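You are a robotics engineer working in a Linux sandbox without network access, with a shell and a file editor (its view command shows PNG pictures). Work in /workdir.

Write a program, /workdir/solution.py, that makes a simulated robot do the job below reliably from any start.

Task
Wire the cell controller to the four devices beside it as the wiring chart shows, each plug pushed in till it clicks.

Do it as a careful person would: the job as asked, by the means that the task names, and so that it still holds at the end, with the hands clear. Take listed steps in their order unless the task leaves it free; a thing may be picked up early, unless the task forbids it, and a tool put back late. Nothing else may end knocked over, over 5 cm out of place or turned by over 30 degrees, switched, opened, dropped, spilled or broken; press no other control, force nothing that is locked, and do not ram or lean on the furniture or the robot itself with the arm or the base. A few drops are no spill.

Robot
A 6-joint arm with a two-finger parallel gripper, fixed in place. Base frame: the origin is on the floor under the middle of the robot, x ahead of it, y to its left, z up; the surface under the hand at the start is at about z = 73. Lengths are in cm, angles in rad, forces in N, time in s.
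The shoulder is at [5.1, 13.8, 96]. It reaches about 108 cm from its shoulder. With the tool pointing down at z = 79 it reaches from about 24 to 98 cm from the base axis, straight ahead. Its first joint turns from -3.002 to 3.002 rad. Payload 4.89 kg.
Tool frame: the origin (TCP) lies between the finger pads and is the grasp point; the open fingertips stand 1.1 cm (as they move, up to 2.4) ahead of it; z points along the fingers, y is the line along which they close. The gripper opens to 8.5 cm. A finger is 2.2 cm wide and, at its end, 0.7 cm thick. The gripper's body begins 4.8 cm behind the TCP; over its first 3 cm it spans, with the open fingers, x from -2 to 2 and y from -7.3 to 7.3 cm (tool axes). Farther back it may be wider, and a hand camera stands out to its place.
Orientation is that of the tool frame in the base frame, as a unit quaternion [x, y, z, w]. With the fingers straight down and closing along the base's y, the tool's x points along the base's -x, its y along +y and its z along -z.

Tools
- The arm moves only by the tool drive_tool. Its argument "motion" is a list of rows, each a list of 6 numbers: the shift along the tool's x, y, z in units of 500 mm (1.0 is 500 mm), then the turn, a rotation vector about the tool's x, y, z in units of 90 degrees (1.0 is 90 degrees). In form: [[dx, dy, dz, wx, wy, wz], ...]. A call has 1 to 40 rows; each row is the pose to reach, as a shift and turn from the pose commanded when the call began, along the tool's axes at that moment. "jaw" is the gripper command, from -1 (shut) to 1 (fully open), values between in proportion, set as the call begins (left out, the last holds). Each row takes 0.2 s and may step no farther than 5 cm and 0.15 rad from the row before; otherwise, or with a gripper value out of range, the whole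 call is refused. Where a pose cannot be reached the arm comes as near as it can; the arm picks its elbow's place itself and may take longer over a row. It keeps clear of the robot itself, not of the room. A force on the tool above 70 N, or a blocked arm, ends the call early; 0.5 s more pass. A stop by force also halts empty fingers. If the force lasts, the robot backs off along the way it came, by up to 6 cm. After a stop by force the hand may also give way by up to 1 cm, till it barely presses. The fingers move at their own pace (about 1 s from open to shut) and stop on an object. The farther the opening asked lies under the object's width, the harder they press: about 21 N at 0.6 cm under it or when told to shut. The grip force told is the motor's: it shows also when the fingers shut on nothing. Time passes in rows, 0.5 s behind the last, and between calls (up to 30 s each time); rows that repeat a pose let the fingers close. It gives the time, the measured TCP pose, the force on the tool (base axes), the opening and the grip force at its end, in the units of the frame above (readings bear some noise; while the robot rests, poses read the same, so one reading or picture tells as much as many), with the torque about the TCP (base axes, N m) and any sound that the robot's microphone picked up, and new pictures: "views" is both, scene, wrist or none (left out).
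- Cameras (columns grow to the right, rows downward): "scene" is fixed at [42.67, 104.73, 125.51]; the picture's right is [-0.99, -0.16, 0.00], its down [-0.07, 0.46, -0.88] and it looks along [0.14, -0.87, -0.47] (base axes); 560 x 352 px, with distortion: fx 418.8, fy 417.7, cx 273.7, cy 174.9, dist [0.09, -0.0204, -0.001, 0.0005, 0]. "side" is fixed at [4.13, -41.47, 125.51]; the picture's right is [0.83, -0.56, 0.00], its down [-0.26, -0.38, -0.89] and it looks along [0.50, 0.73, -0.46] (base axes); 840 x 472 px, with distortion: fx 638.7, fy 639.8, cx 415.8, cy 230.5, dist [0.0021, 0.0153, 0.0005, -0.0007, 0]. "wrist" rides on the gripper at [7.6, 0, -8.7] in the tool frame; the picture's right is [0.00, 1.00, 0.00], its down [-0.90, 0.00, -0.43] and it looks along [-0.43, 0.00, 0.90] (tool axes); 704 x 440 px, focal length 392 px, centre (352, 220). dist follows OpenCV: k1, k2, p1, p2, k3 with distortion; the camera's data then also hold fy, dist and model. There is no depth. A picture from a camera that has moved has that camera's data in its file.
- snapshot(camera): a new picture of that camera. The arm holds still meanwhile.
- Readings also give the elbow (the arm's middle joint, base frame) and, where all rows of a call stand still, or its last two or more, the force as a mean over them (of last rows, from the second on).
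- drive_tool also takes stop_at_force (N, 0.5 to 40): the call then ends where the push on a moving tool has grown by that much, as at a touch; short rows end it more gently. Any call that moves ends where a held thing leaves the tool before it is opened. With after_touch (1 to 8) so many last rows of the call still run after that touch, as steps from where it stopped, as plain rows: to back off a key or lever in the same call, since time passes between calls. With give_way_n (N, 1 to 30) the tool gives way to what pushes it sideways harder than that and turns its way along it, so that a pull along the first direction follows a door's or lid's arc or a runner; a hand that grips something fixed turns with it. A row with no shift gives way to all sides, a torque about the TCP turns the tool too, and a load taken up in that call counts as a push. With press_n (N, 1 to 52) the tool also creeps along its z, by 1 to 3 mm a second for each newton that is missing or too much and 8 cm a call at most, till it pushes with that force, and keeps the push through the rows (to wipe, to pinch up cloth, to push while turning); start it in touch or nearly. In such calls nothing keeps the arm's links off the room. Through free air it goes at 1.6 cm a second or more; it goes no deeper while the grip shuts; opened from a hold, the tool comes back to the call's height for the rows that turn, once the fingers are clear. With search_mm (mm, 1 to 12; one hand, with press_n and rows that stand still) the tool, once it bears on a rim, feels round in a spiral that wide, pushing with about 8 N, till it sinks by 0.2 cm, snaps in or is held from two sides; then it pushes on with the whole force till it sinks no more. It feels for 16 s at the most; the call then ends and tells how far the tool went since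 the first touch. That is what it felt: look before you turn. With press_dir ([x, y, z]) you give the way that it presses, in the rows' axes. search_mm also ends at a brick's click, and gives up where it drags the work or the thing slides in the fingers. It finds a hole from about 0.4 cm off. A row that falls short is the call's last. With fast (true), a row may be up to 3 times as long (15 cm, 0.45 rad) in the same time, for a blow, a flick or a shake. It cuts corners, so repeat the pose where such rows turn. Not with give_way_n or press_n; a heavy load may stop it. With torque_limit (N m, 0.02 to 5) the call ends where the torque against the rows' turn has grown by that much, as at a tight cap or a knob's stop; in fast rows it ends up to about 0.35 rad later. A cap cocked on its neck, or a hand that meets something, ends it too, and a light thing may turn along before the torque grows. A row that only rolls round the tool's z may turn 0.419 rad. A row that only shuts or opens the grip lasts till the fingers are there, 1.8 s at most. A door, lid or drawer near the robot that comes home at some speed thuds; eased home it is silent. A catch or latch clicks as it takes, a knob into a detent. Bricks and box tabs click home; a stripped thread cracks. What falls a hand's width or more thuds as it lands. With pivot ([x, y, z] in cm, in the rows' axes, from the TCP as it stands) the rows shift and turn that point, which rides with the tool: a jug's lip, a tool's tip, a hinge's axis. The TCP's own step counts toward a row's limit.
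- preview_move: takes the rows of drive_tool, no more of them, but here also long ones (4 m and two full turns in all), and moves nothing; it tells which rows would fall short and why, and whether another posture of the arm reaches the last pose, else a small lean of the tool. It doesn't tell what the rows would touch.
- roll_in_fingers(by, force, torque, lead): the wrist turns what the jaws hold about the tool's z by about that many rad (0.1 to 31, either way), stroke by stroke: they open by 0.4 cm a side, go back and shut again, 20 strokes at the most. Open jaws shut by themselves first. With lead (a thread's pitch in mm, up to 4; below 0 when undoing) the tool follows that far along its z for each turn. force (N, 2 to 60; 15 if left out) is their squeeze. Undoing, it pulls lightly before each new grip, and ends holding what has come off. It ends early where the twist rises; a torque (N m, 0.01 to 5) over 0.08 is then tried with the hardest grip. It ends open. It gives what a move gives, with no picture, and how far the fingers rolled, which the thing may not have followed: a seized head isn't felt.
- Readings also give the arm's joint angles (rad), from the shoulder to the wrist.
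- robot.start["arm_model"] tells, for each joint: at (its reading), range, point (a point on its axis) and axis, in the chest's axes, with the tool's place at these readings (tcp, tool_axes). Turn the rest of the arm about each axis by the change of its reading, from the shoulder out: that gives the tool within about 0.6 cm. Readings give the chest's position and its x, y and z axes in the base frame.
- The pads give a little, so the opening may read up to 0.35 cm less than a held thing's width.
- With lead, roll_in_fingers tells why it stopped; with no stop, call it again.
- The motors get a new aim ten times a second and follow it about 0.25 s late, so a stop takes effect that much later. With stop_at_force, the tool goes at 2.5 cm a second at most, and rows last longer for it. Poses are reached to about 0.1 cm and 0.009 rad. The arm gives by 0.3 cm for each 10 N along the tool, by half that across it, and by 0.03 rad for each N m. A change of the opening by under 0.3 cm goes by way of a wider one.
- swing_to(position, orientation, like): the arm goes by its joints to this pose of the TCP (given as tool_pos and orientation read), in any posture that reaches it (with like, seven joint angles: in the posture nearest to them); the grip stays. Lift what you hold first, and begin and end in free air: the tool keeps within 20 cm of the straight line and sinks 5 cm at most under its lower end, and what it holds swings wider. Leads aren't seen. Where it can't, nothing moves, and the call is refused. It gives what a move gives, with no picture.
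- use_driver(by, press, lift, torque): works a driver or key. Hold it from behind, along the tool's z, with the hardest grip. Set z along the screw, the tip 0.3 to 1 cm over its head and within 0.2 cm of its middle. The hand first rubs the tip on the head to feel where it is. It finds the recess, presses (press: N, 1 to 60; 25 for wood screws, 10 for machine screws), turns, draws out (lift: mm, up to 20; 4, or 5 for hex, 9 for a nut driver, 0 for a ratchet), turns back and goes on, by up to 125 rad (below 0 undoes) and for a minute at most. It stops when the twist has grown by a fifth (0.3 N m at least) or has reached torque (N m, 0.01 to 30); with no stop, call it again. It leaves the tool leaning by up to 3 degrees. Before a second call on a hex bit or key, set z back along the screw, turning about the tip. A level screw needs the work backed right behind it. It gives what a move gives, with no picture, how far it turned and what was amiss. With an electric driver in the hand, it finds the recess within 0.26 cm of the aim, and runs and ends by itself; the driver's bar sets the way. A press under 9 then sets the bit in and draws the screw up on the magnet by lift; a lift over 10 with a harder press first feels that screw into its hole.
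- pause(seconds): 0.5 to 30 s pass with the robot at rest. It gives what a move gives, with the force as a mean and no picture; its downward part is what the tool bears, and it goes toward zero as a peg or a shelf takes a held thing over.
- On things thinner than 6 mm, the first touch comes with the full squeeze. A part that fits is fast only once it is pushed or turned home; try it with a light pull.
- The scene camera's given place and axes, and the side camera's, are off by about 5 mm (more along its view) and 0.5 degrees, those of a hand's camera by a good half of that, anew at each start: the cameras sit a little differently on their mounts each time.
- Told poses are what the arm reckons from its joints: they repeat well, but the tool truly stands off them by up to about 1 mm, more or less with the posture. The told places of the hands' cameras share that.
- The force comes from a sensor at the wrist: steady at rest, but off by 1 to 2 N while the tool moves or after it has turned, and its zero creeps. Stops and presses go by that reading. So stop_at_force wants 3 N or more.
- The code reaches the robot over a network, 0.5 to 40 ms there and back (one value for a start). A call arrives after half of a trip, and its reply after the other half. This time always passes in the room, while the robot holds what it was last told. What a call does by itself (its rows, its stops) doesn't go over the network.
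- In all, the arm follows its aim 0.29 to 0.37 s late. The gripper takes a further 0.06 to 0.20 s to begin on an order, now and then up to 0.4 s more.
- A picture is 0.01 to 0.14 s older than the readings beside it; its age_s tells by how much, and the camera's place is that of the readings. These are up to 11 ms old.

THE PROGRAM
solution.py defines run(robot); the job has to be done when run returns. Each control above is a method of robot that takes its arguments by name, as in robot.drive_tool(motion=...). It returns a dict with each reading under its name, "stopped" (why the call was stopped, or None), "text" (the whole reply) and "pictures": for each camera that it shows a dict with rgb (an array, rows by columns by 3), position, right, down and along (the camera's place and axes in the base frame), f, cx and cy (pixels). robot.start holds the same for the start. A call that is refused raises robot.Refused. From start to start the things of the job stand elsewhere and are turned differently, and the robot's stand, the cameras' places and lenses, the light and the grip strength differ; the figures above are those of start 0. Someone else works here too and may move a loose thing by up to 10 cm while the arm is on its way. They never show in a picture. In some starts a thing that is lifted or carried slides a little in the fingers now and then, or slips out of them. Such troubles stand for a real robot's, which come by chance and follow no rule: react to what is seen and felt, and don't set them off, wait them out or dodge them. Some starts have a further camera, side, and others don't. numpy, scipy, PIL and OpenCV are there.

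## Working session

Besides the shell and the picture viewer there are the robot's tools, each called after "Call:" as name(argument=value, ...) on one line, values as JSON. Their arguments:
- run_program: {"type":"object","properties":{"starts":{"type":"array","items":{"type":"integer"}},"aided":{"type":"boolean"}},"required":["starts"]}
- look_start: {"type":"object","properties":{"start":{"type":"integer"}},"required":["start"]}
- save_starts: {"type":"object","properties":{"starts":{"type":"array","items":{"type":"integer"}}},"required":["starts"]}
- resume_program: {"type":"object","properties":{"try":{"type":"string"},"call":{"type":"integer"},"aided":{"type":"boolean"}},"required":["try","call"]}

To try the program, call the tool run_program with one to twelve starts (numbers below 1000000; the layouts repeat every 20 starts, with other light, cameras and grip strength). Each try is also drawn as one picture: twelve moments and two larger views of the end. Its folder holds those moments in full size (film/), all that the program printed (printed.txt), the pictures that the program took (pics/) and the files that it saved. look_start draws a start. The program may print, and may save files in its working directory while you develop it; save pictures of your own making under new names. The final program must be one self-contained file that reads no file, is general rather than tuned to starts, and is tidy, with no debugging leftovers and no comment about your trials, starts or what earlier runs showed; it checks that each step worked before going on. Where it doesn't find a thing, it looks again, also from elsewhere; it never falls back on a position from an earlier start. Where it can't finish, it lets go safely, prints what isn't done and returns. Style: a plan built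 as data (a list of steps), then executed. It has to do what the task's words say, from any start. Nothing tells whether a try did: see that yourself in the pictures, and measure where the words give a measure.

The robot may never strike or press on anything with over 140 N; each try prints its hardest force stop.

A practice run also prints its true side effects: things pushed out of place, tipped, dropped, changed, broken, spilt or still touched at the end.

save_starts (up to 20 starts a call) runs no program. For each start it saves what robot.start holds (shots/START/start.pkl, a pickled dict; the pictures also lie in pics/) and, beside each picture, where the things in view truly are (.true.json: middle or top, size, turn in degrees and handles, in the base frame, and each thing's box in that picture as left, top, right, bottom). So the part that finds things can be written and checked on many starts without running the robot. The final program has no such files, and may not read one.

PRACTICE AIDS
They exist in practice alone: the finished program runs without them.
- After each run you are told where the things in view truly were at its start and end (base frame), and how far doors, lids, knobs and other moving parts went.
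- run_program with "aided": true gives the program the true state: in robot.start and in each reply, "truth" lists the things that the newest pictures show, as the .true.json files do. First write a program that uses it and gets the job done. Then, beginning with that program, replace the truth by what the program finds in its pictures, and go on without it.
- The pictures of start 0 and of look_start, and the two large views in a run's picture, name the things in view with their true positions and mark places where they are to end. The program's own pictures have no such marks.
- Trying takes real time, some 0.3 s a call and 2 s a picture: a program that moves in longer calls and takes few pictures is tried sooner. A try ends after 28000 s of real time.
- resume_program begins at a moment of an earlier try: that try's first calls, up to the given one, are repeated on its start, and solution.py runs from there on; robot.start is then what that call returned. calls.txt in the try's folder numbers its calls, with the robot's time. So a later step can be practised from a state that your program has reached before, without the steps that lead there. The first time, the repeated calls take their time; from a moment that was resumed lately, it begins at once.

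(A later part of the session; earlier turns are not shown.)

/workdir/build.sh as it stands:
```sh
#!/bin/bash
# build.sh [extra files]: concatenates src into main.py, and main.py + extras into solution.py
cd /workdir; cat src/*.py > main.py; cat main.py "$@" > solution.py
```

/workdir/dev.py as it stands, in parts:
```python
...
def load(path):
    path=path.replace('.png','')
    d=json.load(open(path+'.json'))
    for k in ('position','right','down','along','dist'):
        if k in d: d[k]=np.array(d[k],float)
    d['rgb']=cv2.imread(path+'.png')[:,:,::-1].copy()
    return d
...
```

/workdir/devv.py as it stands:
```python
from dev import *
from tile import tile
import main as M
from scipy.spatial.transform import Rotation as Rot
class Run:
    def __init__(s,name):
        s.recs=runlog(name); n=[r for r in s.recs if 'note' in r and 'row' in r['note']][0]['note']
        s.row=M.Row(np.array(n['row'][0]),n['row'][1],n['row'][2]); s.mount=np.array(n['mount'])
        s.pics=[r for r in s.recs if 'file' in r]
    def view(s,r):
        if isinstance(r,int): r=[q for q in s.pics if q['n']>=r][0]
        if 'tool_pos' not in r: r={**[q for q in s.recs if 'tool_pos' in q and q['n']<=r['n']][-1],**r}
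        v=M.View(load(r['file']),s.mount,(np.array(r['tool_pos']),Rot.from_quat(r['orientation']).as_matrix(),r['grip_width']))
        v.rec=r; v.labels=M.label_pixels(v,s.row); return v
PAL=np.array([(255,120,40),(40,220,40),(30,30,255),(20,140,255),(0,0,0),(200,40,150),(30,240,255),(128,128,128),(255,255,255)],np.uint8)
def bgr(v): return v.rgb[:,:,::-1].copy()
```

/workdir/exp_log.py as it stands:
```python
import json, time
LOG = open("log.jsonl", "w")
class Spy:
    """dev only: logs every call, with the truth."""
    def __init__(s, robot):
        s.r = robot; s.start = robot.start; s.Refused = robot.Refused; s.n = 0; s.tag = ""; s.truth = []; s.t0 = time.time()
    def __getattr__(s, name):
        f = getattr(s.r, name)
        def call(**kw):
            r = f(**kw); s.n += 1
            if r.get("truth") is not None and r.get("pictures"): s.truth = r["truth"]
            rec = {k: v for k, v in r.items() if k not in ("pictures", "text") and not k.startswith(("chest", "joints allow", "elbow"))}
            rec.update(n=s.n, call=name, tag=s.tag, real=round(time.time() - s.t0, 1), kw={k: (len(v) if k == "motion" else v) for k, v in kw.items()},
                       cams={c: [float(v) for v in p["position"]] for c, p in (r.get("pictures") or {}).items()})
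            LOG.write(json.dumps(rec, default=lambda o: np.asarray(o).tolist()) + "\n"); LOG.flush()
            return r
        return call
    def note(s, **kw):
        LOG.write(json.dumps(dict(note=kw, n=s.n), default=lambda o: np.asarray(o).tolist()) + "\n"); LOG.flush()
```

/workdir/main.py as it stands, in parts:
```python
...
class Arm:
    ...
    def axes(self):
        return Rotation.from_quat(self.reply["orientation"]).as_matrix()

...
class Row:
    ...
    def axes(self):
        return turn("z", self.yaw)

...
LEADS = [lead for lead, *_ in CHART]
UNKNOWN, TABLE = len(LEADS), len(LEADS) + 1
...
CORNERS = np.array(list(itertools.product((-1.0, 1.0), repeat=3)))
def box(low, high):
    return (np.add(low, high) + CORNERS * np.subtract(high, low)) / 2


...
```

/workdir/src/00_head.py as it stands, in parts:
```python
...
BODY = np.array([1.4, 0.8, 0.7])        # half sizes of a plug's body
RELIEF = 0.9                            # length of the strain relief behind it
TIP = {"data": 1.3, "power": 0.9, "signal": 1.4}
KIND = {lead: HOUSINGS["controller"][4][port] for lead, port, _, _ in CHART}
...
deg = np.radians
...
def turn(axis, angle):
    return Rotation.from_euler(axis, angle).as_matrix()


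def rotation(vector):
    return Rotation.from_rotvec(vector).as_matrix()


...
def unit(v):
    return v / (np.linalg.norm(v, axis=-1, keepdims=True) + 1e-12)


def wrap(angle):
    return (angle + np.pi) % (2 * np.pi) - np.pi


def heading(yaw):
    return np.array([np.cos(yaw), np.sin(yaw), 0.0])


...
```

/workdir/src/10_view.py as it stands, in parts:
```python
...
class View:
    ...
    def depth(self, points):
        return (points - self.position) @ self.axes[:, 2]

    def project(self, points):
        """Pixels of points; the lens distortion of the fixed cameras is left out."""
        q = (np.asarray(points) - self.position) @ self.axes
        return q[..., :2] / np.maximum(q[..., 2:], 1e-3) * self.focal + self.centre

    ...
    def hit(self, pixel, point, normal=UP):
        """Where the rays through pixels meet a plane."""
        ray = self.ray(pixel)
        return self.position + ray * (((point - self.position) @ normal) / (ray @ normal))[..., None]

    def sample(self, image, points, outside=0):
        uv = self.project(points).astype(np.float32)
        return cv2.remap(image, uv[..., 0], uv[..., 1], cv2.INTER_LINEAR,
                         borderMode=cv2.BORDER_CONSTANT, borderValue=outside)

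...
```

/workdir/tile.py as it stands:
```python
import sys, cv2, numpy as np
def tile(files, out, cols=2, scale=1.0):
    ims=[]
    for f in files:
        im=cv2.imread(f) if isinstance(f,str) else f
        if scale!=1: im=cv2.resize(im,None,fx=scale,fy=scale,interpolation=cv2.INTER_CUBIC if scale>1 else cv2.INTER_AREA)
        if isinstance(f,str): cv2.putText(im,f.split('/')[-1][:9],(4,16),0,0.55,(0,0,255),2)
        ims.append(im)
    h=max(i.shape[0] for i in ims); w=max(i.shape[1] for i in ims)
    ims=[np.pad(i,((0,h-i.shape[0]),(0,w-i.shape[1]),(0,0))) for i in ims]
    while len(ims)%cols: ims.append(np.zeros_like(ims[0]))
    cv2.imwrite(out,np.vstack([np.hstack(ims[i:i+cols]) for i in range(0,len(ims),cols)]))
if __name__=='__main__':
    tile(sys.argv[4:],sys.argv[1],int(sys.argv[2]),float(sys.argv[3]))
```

View /workdir/v/a.png

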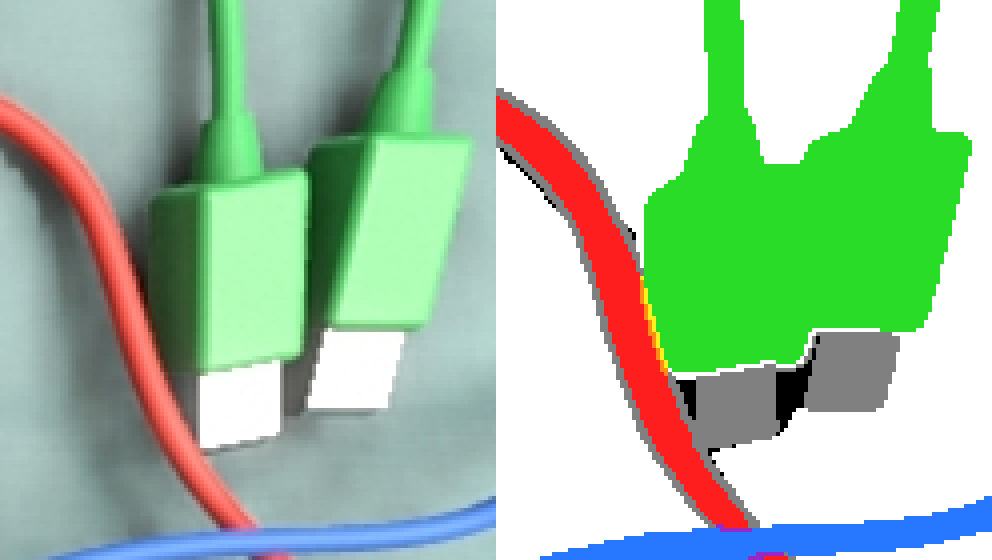

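```bash
cd /workdir && cat > src/35_plugs.py <<'E'
# ---------------------------------------------------------------- plugs

@dataclass
class Plug:
    lead: str
    centre: np.ndarray
    axes: np.ndarray
    match: float = 0.0      # how well its outline fits the pictures, up to 1

    @property
    def yaw(self):
        return np.arctan2(self.axes[1, 0], self.axes[0, 0])

    def world(self, local):
        return np.asarray(local, float) @ self.axes.T + self.centre

    def local(self, world):
        return (np.asarray(world, float) - self.centre) @ self.axes


def rod(x0, radius0, x1, radius1):
    angles = np.arange(8) * np.pi / 4
    return np.array([[x, r * np.cos(a), r * np.sin(a)] for x, r in ((x0, radius0), (x1, radius1)) for a in angles])


def plug_solids(lead):
    """Body, strain relief and metal tip in the plug's frame."""
    tip = (0.6, 0.4) if KIND[lead] == "data" else (0.28, 0.28)
    rounded = np.concatenate([CORNERS * (BODY - 0.1 * (1 - e)) for e in np.eye(3)])
    return (rounded, rod(-BODY[0], 0.4, -BODY[0] - RELIEF, 0.28),
            box((BODY[0], -tip[0], -tip[1]), (BODY[0] + TIP[KIND[lead]], *tip)))


def edge_distance(view, corners, pixels):
    """How many pixels each pixel lies outside the outline of a convex solid."""
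    points = view.project(corners)
    points = points[cv2.convexHull(points.astype(np.float32), returnPoints=False).ravel()]
    edges = np.roll(points, -1, 0) - points
    normals = unit(np.c_[edges[:, 1], -edges[:, 0]])
    return np.max(pixels @ normals.T - np.sum(points * normals, 1), 1)


def fit_plug(plug, views, doubt):
    """Fits the plug's outline to the views; `doubt` is the spread allowed to its shift and its turn,
    along and about its own axes."""
    own = LEADS.index(plug.lead)
    body, relief, tip = plug_solids(plug.lead)
    free = np.flatnonzero(doubt)
    spread = np.r_[np.asarray(doubt, float)[free], 0.6]

    def moved(x):
        change = np.zeros(6)
        change[free] = x[:-1]
        return Plug(plug.lead, plug.world(change[:3]), plug.axes @ rotation(change[3:]))

    def outside(trial, view, pixels):
        return np.minimum(*(edge_distance(view, trial.world(s), pixels) for s in (body, relief)))

    def evidence(trial, band):
        for view in views:
            scale = view.focal[0] / view.depth(trial.centre)
            if not view.inside(trial.centre, -scale):
                continue
            span = int(3.2 * scale)
            pixels = np.mgrid[-span:span, -span:span].reshape(2, -1).T + view.project(trial.centre).astype(int)
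            pixels = pixels[np.all((pixels >= 0) & (pixels < view.labels.shape[::-1]), 1)]
            labels = view.labels[pixels[:, 1], pixels[:, 0]]
            distance = outside(trial, view, pixels) / scale
            metal = (edge_distance(view, trial.world(tip), pixels) < 0.12 * scale) & (plug.lead == "black")
            cable = edge_distance(view, trial.world(rod(-2.2, 0.35, -3.5, 0.6)), pixels) < 0
            chosen = (np.abs(distance) < band) & np.isin(labels, [own, TABLE]) & ~metal & ~cable
            yield view, pixels[chosen], labels[chosen] == own, scale, distance[chosen]

    def errors(x, seen, softness):
        trial = moved(x)
        return np.concatenate([(0.5 - 0.5 * np.tanh((outside(trial, view, pixels) - x[-1]) / (softness * scale)) - lit)
                               * 15 / scale for view, pixels, lit, scale, _ in seen] + [x / spread * 0.7])

    x = np.zeros(len(spread))
    for band, softness in ((0.6, 0.16), (0.3, 0.07)):
        x = least_squares(errors, x, args=(list(evidence(moved(x), band)), softness), x_scale=spread,
                          diff_step=None, max_nfev=10, ftol=1e-3).x
    found = moved(x)
    seen = list(evidence(found, 0.45))
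    if seen:
        lit = np.concatenate([s[2] for s in seen])
        distance = np.concatenate([s[4] - x[-1] / s[3] for s in seen])
        inner, outer = lit[distance < -0.08], lit[distance > 0.08]
        found.match = inner.sum() / (len(inner) + 20) - outer.sum() / (len(outer) + 20)
    return found


LYING = (0.5, 0.5, 0.0, 0.0, 0.0, 0.3)          # doubts: flat on the table,
PROPPED = (0.5, 0.5, 0.3, 0.3, 0.2, 0.3)        # or resting on a lead


def sketch_plugs(views, row, lead):
    """Places where the views show something of a loose plug's colour and shape, best first."""
    cell = 0.15
    seen = np.concatenate([row.local(v.hit(np.argwhere(v.labels == LEADS.index(lead))[::7, ::-1], row.origin))
                           for v in views])
    seen = seen[(seen[:, 0] > -36) & (seen[:, 0] < 12) & (np.abs(seen[:, 1]) < 65)]
    if len(seen) < 20:
        return []
    low, high = seen.min(0) - 3, seen.max(0) + 3
    x, y = np.meshgrid(np.arange(low[0], high[0], cell), np.arange(low[1], high[1], cell))
    own, table = [], []
    for view, z in itertools.product(views, (0.45, 1.15)):
        points = row.world(np.stack([x, y, np.full_like(x, z)], -1))
        own.append(view.sample(np.float32(view.labels == LEADS.index(lead)), points))
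        table.append(view.sample(np.float32(view.labels == TABLE), points))
    empty = np.max(table, 0)
    solid = np.float32(np.minimum(np.sum(own, 0) / np.maximum(np.sum(own, 0) + np.sum(table, 0), 1.5), 1 - empty))
    i, j = np.meshgrid(*[np.arange(-20, 21) * cell] * 2)
    yaws, scores = np.arange(0, 2 * np.pi, deg(10)), []
    for yaw in yaws:
        u, v = i * np.cos(yaw) + j * np.sin(yaw), np.abs(j * np.cos(yaw) - i * np.sin(yaw))
        body = (np.abs(u) < 1.3) & (v < 0.7)
        relief = (u < -1.6) & (u > -2.8) & (v < 0.2)
        around = (np.abs(u) < 2.1) & (v < 1.45) & ((np.abs(u) > 1.6) | (v > 1.0)) & ~((u < 0) & (v < 0.5))
        inside = 0.85 * body / body.sum() + 0.15 * relief / relief.sum()
        scores.append(cv2.filter2D(solid, -1, np.float32(inside - 0.5 * around / around.sum()))
                      - cv2.filter2D(empty, -1, np.float32(0.5 * inside)))
    best = np.max(scores, 0)
    peaks = np.argwhere((best > 0.3) & (best == cv2.dilate(best, np.ones((13, 13), np.uint8))))
    return [Plug(lead, row.world([x[i, j], y[i, j], BODY[2]]),
                 turn("z", row.yaw + yaws[np.argmax([s[i, j] for s in scores])]), best[i, j])
            for i, j in sorted(peaks, key=lambda p: -best[tuple(p)])[:4]]


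E
./build.sh exp_log.py exp_cap.py
cat >> devv.py <<'E'
def truths(r,lead):
    T=r.get('truth') or []; T=T['things'] if isinstance(T,dict) else T; out=[]
    for t in T:
        if t['name']==lead+' plug':
            yaw=M.deg(t.get('yaw',0)+90); out.append((np.array(t['centre'])+M.heading(yaw)*(0.45-M.TIP[M.KIND[lead]]/2),yaw,t))
    return out
def draw(im,v,p,col=(255,255,255)):
    for s in M.plug_solids(p.lead):
        cv2.polylines(im,[cv2.convexHull((v.project(p.world(s))*8).astype(np.int32))],True,col,1,cv2.LINE_AA,3)
E
cat > t_plug.py <<'E'
from devv import *
import time,sys
for run in sys.argv[1:]:
  R=Run(run)
  for r in R.pics:
    if r['tag'].endswith('over'):
        lead=r['tag'].split()[0]; vs=[R.view(r)]
        nx=[q for q in R.pics if q['n']==r['n']+1 and q['tag'].endswith('pre')]
        vs+=[R.view(q) for q in nx]
        t0=time.time(); S=M.sketch_plugs(vs,R.row,lead); t1=time.time()
        for s in S:
            p=M.fit_plug(s,vs,M.LYING); q=M.fit_plug(p,vs,M.PROPPED); T=truths(r,lead)
            e=''
            if T:
                c,yaw,t=min(T,key=lambda t:np.linalg.norm(t[0]-p.centre)); e=f"err {(-p.local(c)).round(2)} {np.degrees(M.wrap(p.yaw-yaw)):.0f} tilt {t.get('tilt')} | {(-q.local(c)).round(2)}"
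            print(r['n'],lead,R.row.local(p.centre)[:2].round(1),f"s{s.match:.2f} m{p.match:.2f} {q.match:.2f} pitch {np.degrees(q.axes[2,0]):.0f} roll {np.degrees(q.axes[2,1]):.0f}",e)
print(t1-t0,time.time()-t1)
E
python t_plug.py 006_start4 006_start1
```

```text
8 blue [-10.1  22.9] s0.95 m0.99 0.99 pitch 1 roll 3 err [ 0.06 -0.07  0.04] 0 tilt 90 | [ 0.06 -0.07  0.07]
8 blue [-10.5  18.5] s0.95 m0.99 0.99 pitch 2 roll -1 err [ 0.   -0.06  0.04] -0 tilt 90 | [-0.01 -0.06  0.06]
18 blue [-9.9 22.8] s0.96 m0.99 0.99 pitch 4 roll 0 err [-0.   -0.09  0.04] -0 tilt 90 | [ 0.07 -0.09 -0.13]
18 blue [1.3 7.9] s0.88 m0.59 0.60 pitch 3 roll -4 err [-2.96  2.03 -2.16] 173 tilt 88 | [-1.37  1.5  -1.08]
18 blue [1.8 8. ] s0.87 m0.68 0.65 pitch 4 roll -7 err [ 3.26 -2.2  -2.16] -1 tilt 88 | [ 1.83 -1.31 -1.55]
18 blue [-18.8  20.2] s0.33 m0.75 0.75 pitch 0 roll 1 err [-9.17  1.04  0.04] 13 tilt 90 | [-9.08  0.88  0.07]
28 green [-16.1  20.5] s0.77 m0.63 0.37 pitch -3 roll 3 err [ 0.28 -0.22  0.04] -7 tilt 90 | [ 0.63 -0.31 -0.04]
28 green [-15.6  19.3] s0.76 m0.51 0.47 pitch 22 roll 25 err [0.44 0.24 0.04] 13 tilt 90 | [ 0.46  0.31 -0.18]
38 green [-15.6  18.4] s0.80 m0.64 0.54 pitch 20 roll 11 err [0.19 0.12 0.04] 6 tilt 90 | [0.42 0.38 0.15]
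38 green [-15.9  19.8] s0.77 m0.53 0.52 pitch 45 roll -14 err [ 0.4  -0.32  0.04] -9 tilt 90 | [ 0.43 -0.25 -0.43]
48 red [-9.4 10.2] s0.99 m0.99 0.99 pitch 0 roll 1 err [ 0.04 -0.09  0.04] 0 tilt 90 | [ 0.03 -0.08  0.08]
48 red [-8.7 14.5] s0.98 m0.99 0.99 pitch -1 roll 2 err [ 0.01 -0.04  0.04] 1 tilt 90 | [-0.02 -0.05  0.11]
58 red [-8.5 14.5] s0.98 m0.99 0.99 pitch -1 roll 4 err [-0.05 -0.03  0.04] -0 tilt 90 | [-0.09 -0.01  0.12]
58 red [1.3 2.2] s0.79 m0.34 0.72 pitch -4 roll -14 err [-2.64  1.26 -2.16] -179 tilt 87 | [-0.34  0.46 -0.25]
58 red [2.4 2.1] s0.74 m0.10 0.22 pitch 7 roll -27 err [ 3.94  1.07 -2.16] -35 tilt 87 | [ 1.9   0.78 -1.19]
58 red [-8.3  2.5] s0.58 m0.87 0.85 pitch 4 roll -27 err [-6.78  1.42 -2.16] 20 tilt 87 | [-6.91  1.93 -0.68]
68 orange [-7.1 -6.6] s0.98 m0.99 0.99 pitch 2 roll 6 err [-0.06 -0.06  0.04] 0 tilt 90 | [ 0.   -0.05 -0.08]
68 orange [ -5.5 -10.8] s0.97 m0.99 0.99 pitch 2 roll 0 err [-0.01 -0.02  0.04] -0 tilt 90 | [ 0.08 -0.07 -0.14]
78 orange [ -5.4 -10.6] s0.99 m0.99 0.99 pitch -1 roll 0 err [ 0.03 -0.02  0.04] -0 tilt 90 | [ 0.03 -0.02  0.04]
78 orange [1.1 1.2] s0.81 m0.37 0.66 pitch -1 roll 15 err [-2.74 -0.4  -2.16] -164 tilt 87 | [-0.3  -0.21 -0.15]
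78 orange [0.5 1.7] s0.75 m0.42 0.71 pitch 1 roll 19 err [-1.92 -1.62 -2.16] -178 tilt 87 | [-0.16 -0.3  -0.11]
78 orange [1.9 1.5] s0.75 m0.10 0.39 pitch 8 roll 19 err [ 3.4  -1.33 -2.16] 45 tilt 87 | [ 1.81 -1.27 -1.27]
88 black [-8.4  2.5] s0.91 m0.95 0.95 pitch -13 roll 0 err [ 0.02 -0.13  0.04] 1 tilt 90 | [ 0.01 -0.13  0.09]
88 black [-6.6 -1.5] s0.70 m0.97 0.97 pitch -3 roll -0 err [ 0.01 -0.05  0.04] 1 tilt 90 | [ 0.11 -0.1  -0.13]
98 black [-6.2 -1.6] s0.96 m0.84 0.84 pitch -1 roll -3 err [-0.1  -0.06  0.04] 1 tilt 90 | [-0.03 -0.09 -0.12]
108 purple [-10.1 -31.3] s1.00 m0.98 0.98 pitch 4 roll -1 
108 purple [ -9.6 -35.6] s0.99 m0.98 0.98 pitch 2 roll -3 
109 purple [-10.1 -31.3] s0.99 m0.98 0.98 pitch 6 roll 2 
109 purple [ -9.6 -35.6] s0.98 m0.98 0.98 pitch 3 roll -2 
110 yellow [-10.1 -19.7] s0.98 m0.98 0.98 pitch -0 roll 2 
110 yellow [ -8.7 -17.3] s0.88 m0.97 0.73 pitch -18 roll -15 
110 yellow [-15.3 -16.6] s0.31 m0.35 0.54 pitch 3 roll 6 
111 yellow [-10.1 -19.7] s0.98 m0.98 0.98 pitch -2 roll 2 
111 yellow [ -8.7 -17.3] s0.88 m0.97 0.72 pitch -17 roll -18 
8 blue [-3.2 17.8] s0.96 m0.99 0.99 pitch -0 roll -1 err [ 0.07 -0.05  0.07] -0 tilt 90 | [ 0.11 -0.06  0.01]
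8 blue [-5.6 21.5] s0.96 m0.99 0.99 pitch 1 roll -0 err [0.01 0.   0.07] -1 tilt 90 | [0.02 0.01 0.03]
18 blue [-6.8 20.8] s0.95 m0.99 0.99 pitch 0 roll 0 err [ 0.09 -0.01  0.07] 0 tilt 90 | [ 0.07 -0.    0.12]
18 blue [0.8 9.1] s0.78 m0.52 0.79 pitch -1 roll -8 err [-2.32  1.17 -2.13] -178 tilt 88 | [ 0.01 -0.06  0.09]
18 blue [1.9 9.1] s0.75 m0.09 0.33 pitch 16 roll -27 err [ 3.47  1.05 -2.13] -33 tilt 88 | [ 1.65  0.95 -1.61]
18 blue [-6.2  9.8] s0.46 m0.41 0.66 pitch 16 roll 17 err [ 4.47  1.51 -2.13] 167 tilt 88 | [ 3.27  0.79 -3.94]
28 green [-13.6  20.6] s0.96 m0.99 0.99 pitch 2 roll -2 err [0.03 0.   0.07] -0 tilt 90 | [ 0.03 -0.01  0.08]
28 green [-12.8  24.8] s0.91 m0.98 0.98 pitch 1 roll -1 err [-0.06  0.    0.07] 0 tilt 90 | [-0.06 -0.    0.1 ]
38 green [-11.7  25.1] s0.96 m0.99 0.99 pitch 1 roll 4 err [ 0.08 -0.01  0.07] -0 tilt 90 | [0.07 0.02 0.09]
38 green [-12.1   9.2] s0.37 m0.42 0.60 pitch -10 roll 23 err [10.84  1.17 -2.13] 161 tilt 88 | [11.45  0.09 -0.72]
38 green [-6.3  6.1] s0.36 m0.69 0.78 pitch 3 roll -10 err [-3.64 -3.26 -2.13] -33 tilt 88 | [-3.45 -2.77 -2.87]
48 red [-5.8  5.8] s0.97 m0.99 0.99 pitch -1 roll -0 err [0.08 0.01 0.07] 0 tilt 90 | [0.07 0.01 0.1 ]
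48 red [-5.1  8.5] s0.95 m0.98 0.99 pitch -6 roll -0 err [ 0.05  0.02 -0.13] -1 tilt 82 | [-0.01 -0.02  0.03]
48 red [-11.5   9.8] s0.33 m0.41 0.73 pitch 3 roll -18 err [ 6.44 -1.08 -0.13] -168 tilt 82 | [ 6.52 -0.54 -0.53]
58 red [-5.2  8.9] s0.98 m0.99 0.99 pitch -6 roll 2 err [ 0.09  0.1  -0.13] -0 tilt 82 | [-0.02  0.1   0.08]
58 red [-0.3  3.1] s0.84 m0.63 0.76 pitch -3 roll 6 err [-1.23  0.3  -2.13] -179 tilt 87 | [-0.15  0.01 -0.44]
58 red [-6.3  2.6] s0.58 m0.42 0.62 pitch 0 roll -9 err [ 4.73  0.71 -2.13] -179 tilt 87 | [ 5.23  0.53 -1.1 ]
58 red [-12.1  10.7] s0.32 m0.85 0.84 pitch 1 roll -3 err [ 7.06 -0.51 -0.13] -176 tilt 82 | [ 7.09 -0.4  -0.51]
68 orange [-5.3 -9.1] s0.98 m0.99 0.99 pitch -0 roll 4 err [0.02 0.   0.07] -0 tilt 90 | [-0.04  0.04  0.18]
68 orange [ -3.6 -13.1] s0.97 m0.99 0.99 pitch -0 roll -1 err [ 0.03 -0.04  0.07] -0 tilt 90 | [-0.04 -0.01  0.18]
68 orange [-12.8 -16.5] s0.37 m0.68 0.74 pitch 5 roll -15 err [-9.39 -2.69  0.07] -18 tilt 90 | [-9.47 -2.14  0.37]
68 orange [-19.2 -18.6] s0.32 m0.46 0.53 pitch 5 roll 12 err [16.29 -2.71  0.07] -174 tilt 90 | [16.37 -2.77 -0.98]
78 orange [ -3.6 -12.9] s0.98 m0.99 0.99 pitch 0 roll 1 err [0.03 0.03 0.07] 0 tilt 90 | [0.03 0.03 0.06]
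78 orange [0.5 1.6] s0.85 m0.61 0.91 pitch 2 roll 14 err [-1.86 -1.68 -2.13] 177 tilt 87 | [-0.1  -0.12  0.  ]
78 orange [1.2 1.6] s0.83 m0.72 0.96 pitch -1 roll -20 err [ 2.79  1.31 -2.13] 7 tilt 87 | [ 0.47  0.33 -0.17]
78 orange [-6.   1.3] s0.44 m0.57 0.67 pitch 2 roll 19 err [-3.92  2.75 -2.13] 19 tilt 87 | [-3.97  1.8  -2.78]
88 black [-6.2  2.4] s0.95 m0.97 0.97 pitch -3 roll -6 err [ 0.11 -0.02  0.07] -0 tilt 90 | [ 0.11 -0.05  0.08]
88 black [-5.7 -2. ] s0.92 m0.98 0.99 pitch -1 roll 3 err [0.06 0.06 0.07] -1 tilt 90 | [0.02 0.09 0.15]
98 black [-5.7 -2. ] s0.95 m0.97 0.97 pitch -2 roll 2 err [0.06 0.08 0.07] -0 tilt 90 | [0.02 0.1  0.15]
98 black [-5.6  0.5] s0.87 m0.97 0.97 pitch 1 roll -5 err [ 0.14 -0.06  0.07] 1 tilt 90 | [ 0.12 -0.09  0.09]
108 purple [-14.4 -27.1] s0.99 m0.98 0.98 pitch 4 roll 6 
108 purple [-14.5 -31.4] s0.99 m0.98 0.98 pitch -1 roll 2 
109 purple [-14.4 -27.1] s1.00 m0.98 0.98 pitch 1 roll 6 
109 purple [-14.5 -31.4] s0.98 m0.98 0.98 pitch -0 roll 1 
110 yellow [-13.1 -17.4] s0.99 m0.98 0.98 pitch -1 roll -2 
110 yellow [-12.5 -21.5] s0.92 m0.98 0.98 pitch -3 roll 0 
111 yellow [-13.1 -17.4] s1.00 m0.98 0.98 pitch -2 roll -2 
111 yellow [-12.4 -21.5] s0.93 m0.98 0.98 pitch -2 roll 1 
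0.06868505477905273 0.4451758861541748
```

```bash
cd /workdir; sed -n '/^def run/,$p' exp_cap.py | tail -42; head -c 2500 runs/007_start0/printed.txt; python - <<'E'
import pickle
s=pickle.load(open('/workdir/shots/0/start.pkl','rb')); print(s['arm_model']['range'], s['arm_model']['at']); print([k for k in s])
E
```

```text
        arm.look(arm.viewpoint(row.world([-7, y, 0.7]), row.yaw, deg(-8), 27), opening=WIDE_OPEN)
        c, yaw, t = min(plugs(lead), key=lambda q: row.local(q[0])[1])
        tilt = deg(14); R = hand(yaw, tilt)
        tip = c - 0.3 * heading(yaw); tip[2] = row.origin[2] + 0.2 + 1.1 * np.sin(tilt)
        tcp = tip - 2.4 * R[:, 2]
        arm.look((tcp + 5 * UP, R), opening=2.8)
        arm.move((tcp, R), step=1, stop_at_force=6)
        robot.tag = lead + " shut"
        arm.look(opening=0)
        hold = R.T @ (c - arm.position); R2 = hand(row.yaw, tilt); ly = row.local(S)[1]; loc = row.local(c)
        at = lambda x, y, z, R=R2: (row.world([x, y, z]) - R @ hold, R)
        robot.tag = lead + " held"
        arm.look(at(min(loc[0], -5), loc[1], 5.5, R), at(-10, ly, 5.5), step=2)
        x = -1.4 - TIP[KIND[lead]]
        now = lambda: row.local(arm.position + arm.axes @ hold) - [x, ly, 2.8]
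        arm.move(at(x - 1, ly, 5.5), step=2)
        robot.tag = lead + " front"
        arm.look(at(x - 1, ly, 2.8), at(x - 0.3, ly, 2.8), step=1)
        for dy, dz in [(0, 0), (0, .08), (0, .16), (0, .24), (0, -.08), (0, -.16), (.08, 0.04), (.16, 0.04), (-.08, 0.04), (-.16, 0.04)]:
            robot.tag = f"{lead} try {dy} {dz}"
            arm.move(at(x - 0.3, ly + dy, 2.8 + dz), rest=2); f0 = arm.force; a = now()
            arm.move(at(x + 0.4, ly + dy, 2.8 + dz), step=0.3, rest=1)
            print(lead, dy, dz, a.round(2), now().round(2), (np.array(arm.reply["contact_force"]) - f0).round(1), arm.reply.get("heard"))
            arm.move(at(x - 0.3, ly + dy, 2.8 + dz), step=0.4)
        arm.move(at(x - 0.3, ly, 2.84), rest=2); f0 = arm.force
        robot.tag = lead + " push"
        for d in np.arange(0.3, TIP[KIND[lead]] + 0.9, 0.15):
            arm.move(at(x + d, ly, 2.84), step=0.4)
            print(lead, "push", round(d, 2), now().round(2), (np.array(arm.reply["contact_force"]) - f0).round(1), arm.reply.get("heard"))
            if abs(arm.force[0]) > 22: break
        robot.tag = lead + " in"
        arm.look()
        robot.tag = lead + " pull"
        for d in np.arange(TIP[KIND[lead]], -0.3, -0.15):
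            arm.move(at(x + d, ly, 2.84), step=0.4)
            print(lead, "pull", round(d, 2), now().round(2), (np.array(arm.reply["contact_force"]) - f0).round(1), arm.reply.get("heard"))
        arm.look()
        arm.move(at(x + TIP[KIND[lead]] + 0.5, ly, 2.84), step=0.3)
        print(lead, "again", now().round(2), arm.force, arm.reply.get("heard"))
        arm.move(at(x + TIP[KIND[lead]], ly, 2.84), step=0.3)
        arm.move(opening=2.6); arm.shift(6 * UP - 1.5 * heading(row.yaw), step=2)
    print("-" * 1500)
black 0 0 [-0.26 -0.01 -0.02] [ 0.32  0.01 -0.08] [-1.9 -1.  -2.8] None
black 0 0.08 [-0.33  0.04  0.14] [ 0.26  0.01 -0.1 ] [-2.7  1.2 -2.8] None
black 0 0.16 [-0.35  0.03  0.16] [ 0.29 -0.   -0.09] [-2.6  2.  -4.4] None
black 0 0.24 [-0.26 -0.09  0.23] [0.02 0.01 0.21] [-12.   -1.5   2.2] None
black 0 -0.08 [-0.31  0.07 -0.15] [ 0.27  0.   -0.08] [-2.3  0.8 -2. ] None
black 0 -0.16 [-0.28  0.02 -0.11] [ 0.33  0.   -0.11] [-0.8  1.4  0.3] None
black 0.08 0.04 [-0.34 -0.01  0.05] [ 0.31  0.02 -0.1 ] [-3.1 -2.9 -1.8] None
black 0.16 0.04 [-0.21  0.14 -0.02] [-0.    0.22  0.09] [-8.6 -1.4  1.2] None
black -0.08 0.04 [-0.31 -0.05  0.08] [ 0.25  0.03 -0.1 ] [-2.6  2.4 -2.2] None
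black -0.16 0.04 [-0.39 -0.09  0.03] [ 0.31 -0.04 -0.09] [-3.5  3.9 -0.8] None
black push 0.3 [ 0.23 -0.01 -0.07] [-2.4 -0.4 -3.2] None
black push 0.45 [ 0.36 -0.   -0.07] [-3.2 -0.6 -2.2] None
black push 0.6 [ 0.43  0.02 -0.06] [-5.  -0.6 -1.3] None
black push 0.75 [ 0.65 -0.01 -0.11] [-3.7 -1.  -1.9] None
black push 0.9 [ 0.7   0.02 -0.09] [-6.2 -1.  -2.8] None
black push 1.05 [ 0.83  0.01 -0.08] [-8.4 -1.6 -1. ] None
black push 1.2 [ 0.9   0.03 -0.07] [-10.7  -2.1  -0.7] None
black push 1.35 [ 0.97  0.02 -0.07] [-14.   -2.8  -0.7] None
black push 1.5 [ 1.24 -0.   -0.08] [-11.3  -0.5  -1.6] snap
black push 1.65 [ 1.33  0.01 -0.1 ] [-12.6  -2.6  -0.9] None
black push 1.8 [ 1.34  0.   -0.09] [-16.3  -2.8   0. ] None
black push 1.95 [ 1.34  0.01 -0.08] [-22.3  -1.5   1.1] None
black push 2.1 [ 1.35 -0.01 -0.1 ] [-24.   -2.    1.3] None
black pull 1.4 [ 1.36  0.   -0.13] [-3.6  0.4 -4.6] None
black pull 1.25 [ 1.35  0.   -0.13] [-1.1  0.6 -6. ] None
black pull 1.1 [ 1.36 -0.   -0.14] [ 5.2 -1.2 -7.6] None
black pull 0.95 [ 1.36  0.02 -0.14] [ 7.8 -0.8 -7.9] None
black pull 0.8 [ 1.18 -0.01 -0.14] [ 8.8  0.4 -7.7] None
black pull 0.65 [ 1.05  0.   -0.16] [ 9.2 -0.1 -7.7] None
black pull 0.5 [ 0.74 -0.   -0.11] [ 3.3 -1.  -5.8] None
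black pull 0.35 [ 0.54  0.02 -0.11] [ 3.7 -1.2 -5.7] None
black pull 0.2 [ 0.27  0.03 -0.07] [ 1.5 -2.2 -5.2] pop
black pull 0.05 [0.02 0.1  0.06] [-1.5 -0.4 -1.8] None
black pull -0.1 [-0.07  0.08  0.08] [0.2 0.2 0.2] None
black pull -0.25 [-0.2   0.06  0.07] [0.1 0.2 0.2] None
black again [ 1.33  0.01 -0.09] [-14.7  -0.2  -2.9] snap
red 0 0 [-0.27  0.07  0.02] [ 0.24  0.03 -0.11] [-4.2  1.  -0.3] None
red 0 0.08 [-0.3  -0.01  0.04] [ 0.24  0.02 -0.06] [-4.4  1.9 -1.5] None
red 0 0.16 [-0.33  0.02  0.19] [ 0.22 -0.03  0.03] [-4.1  1.5 -0.8] None
red 0 0.24 [-0[[-2.96706, 2.96706], [-1.65806, 1.95477], [0.0, 0.0], [0.03491, 2.86234], [-1.15192, 4.76475], [-2.96706, 2.96706], [-3.05433, 3.05433]] [0.06615, -0.0007, 0.0, 1.77099, 1.77081, 1.57115, 0.06667]
['stopped', 'text', 't', 'tool_pos', 'orientation', 'contact_force', 'wrist_torque', 'grip_width', 'grip_force', 'joint angles', 'elbow', 'chest position', 'chest axes', 'pictures', 'arm_model']
```

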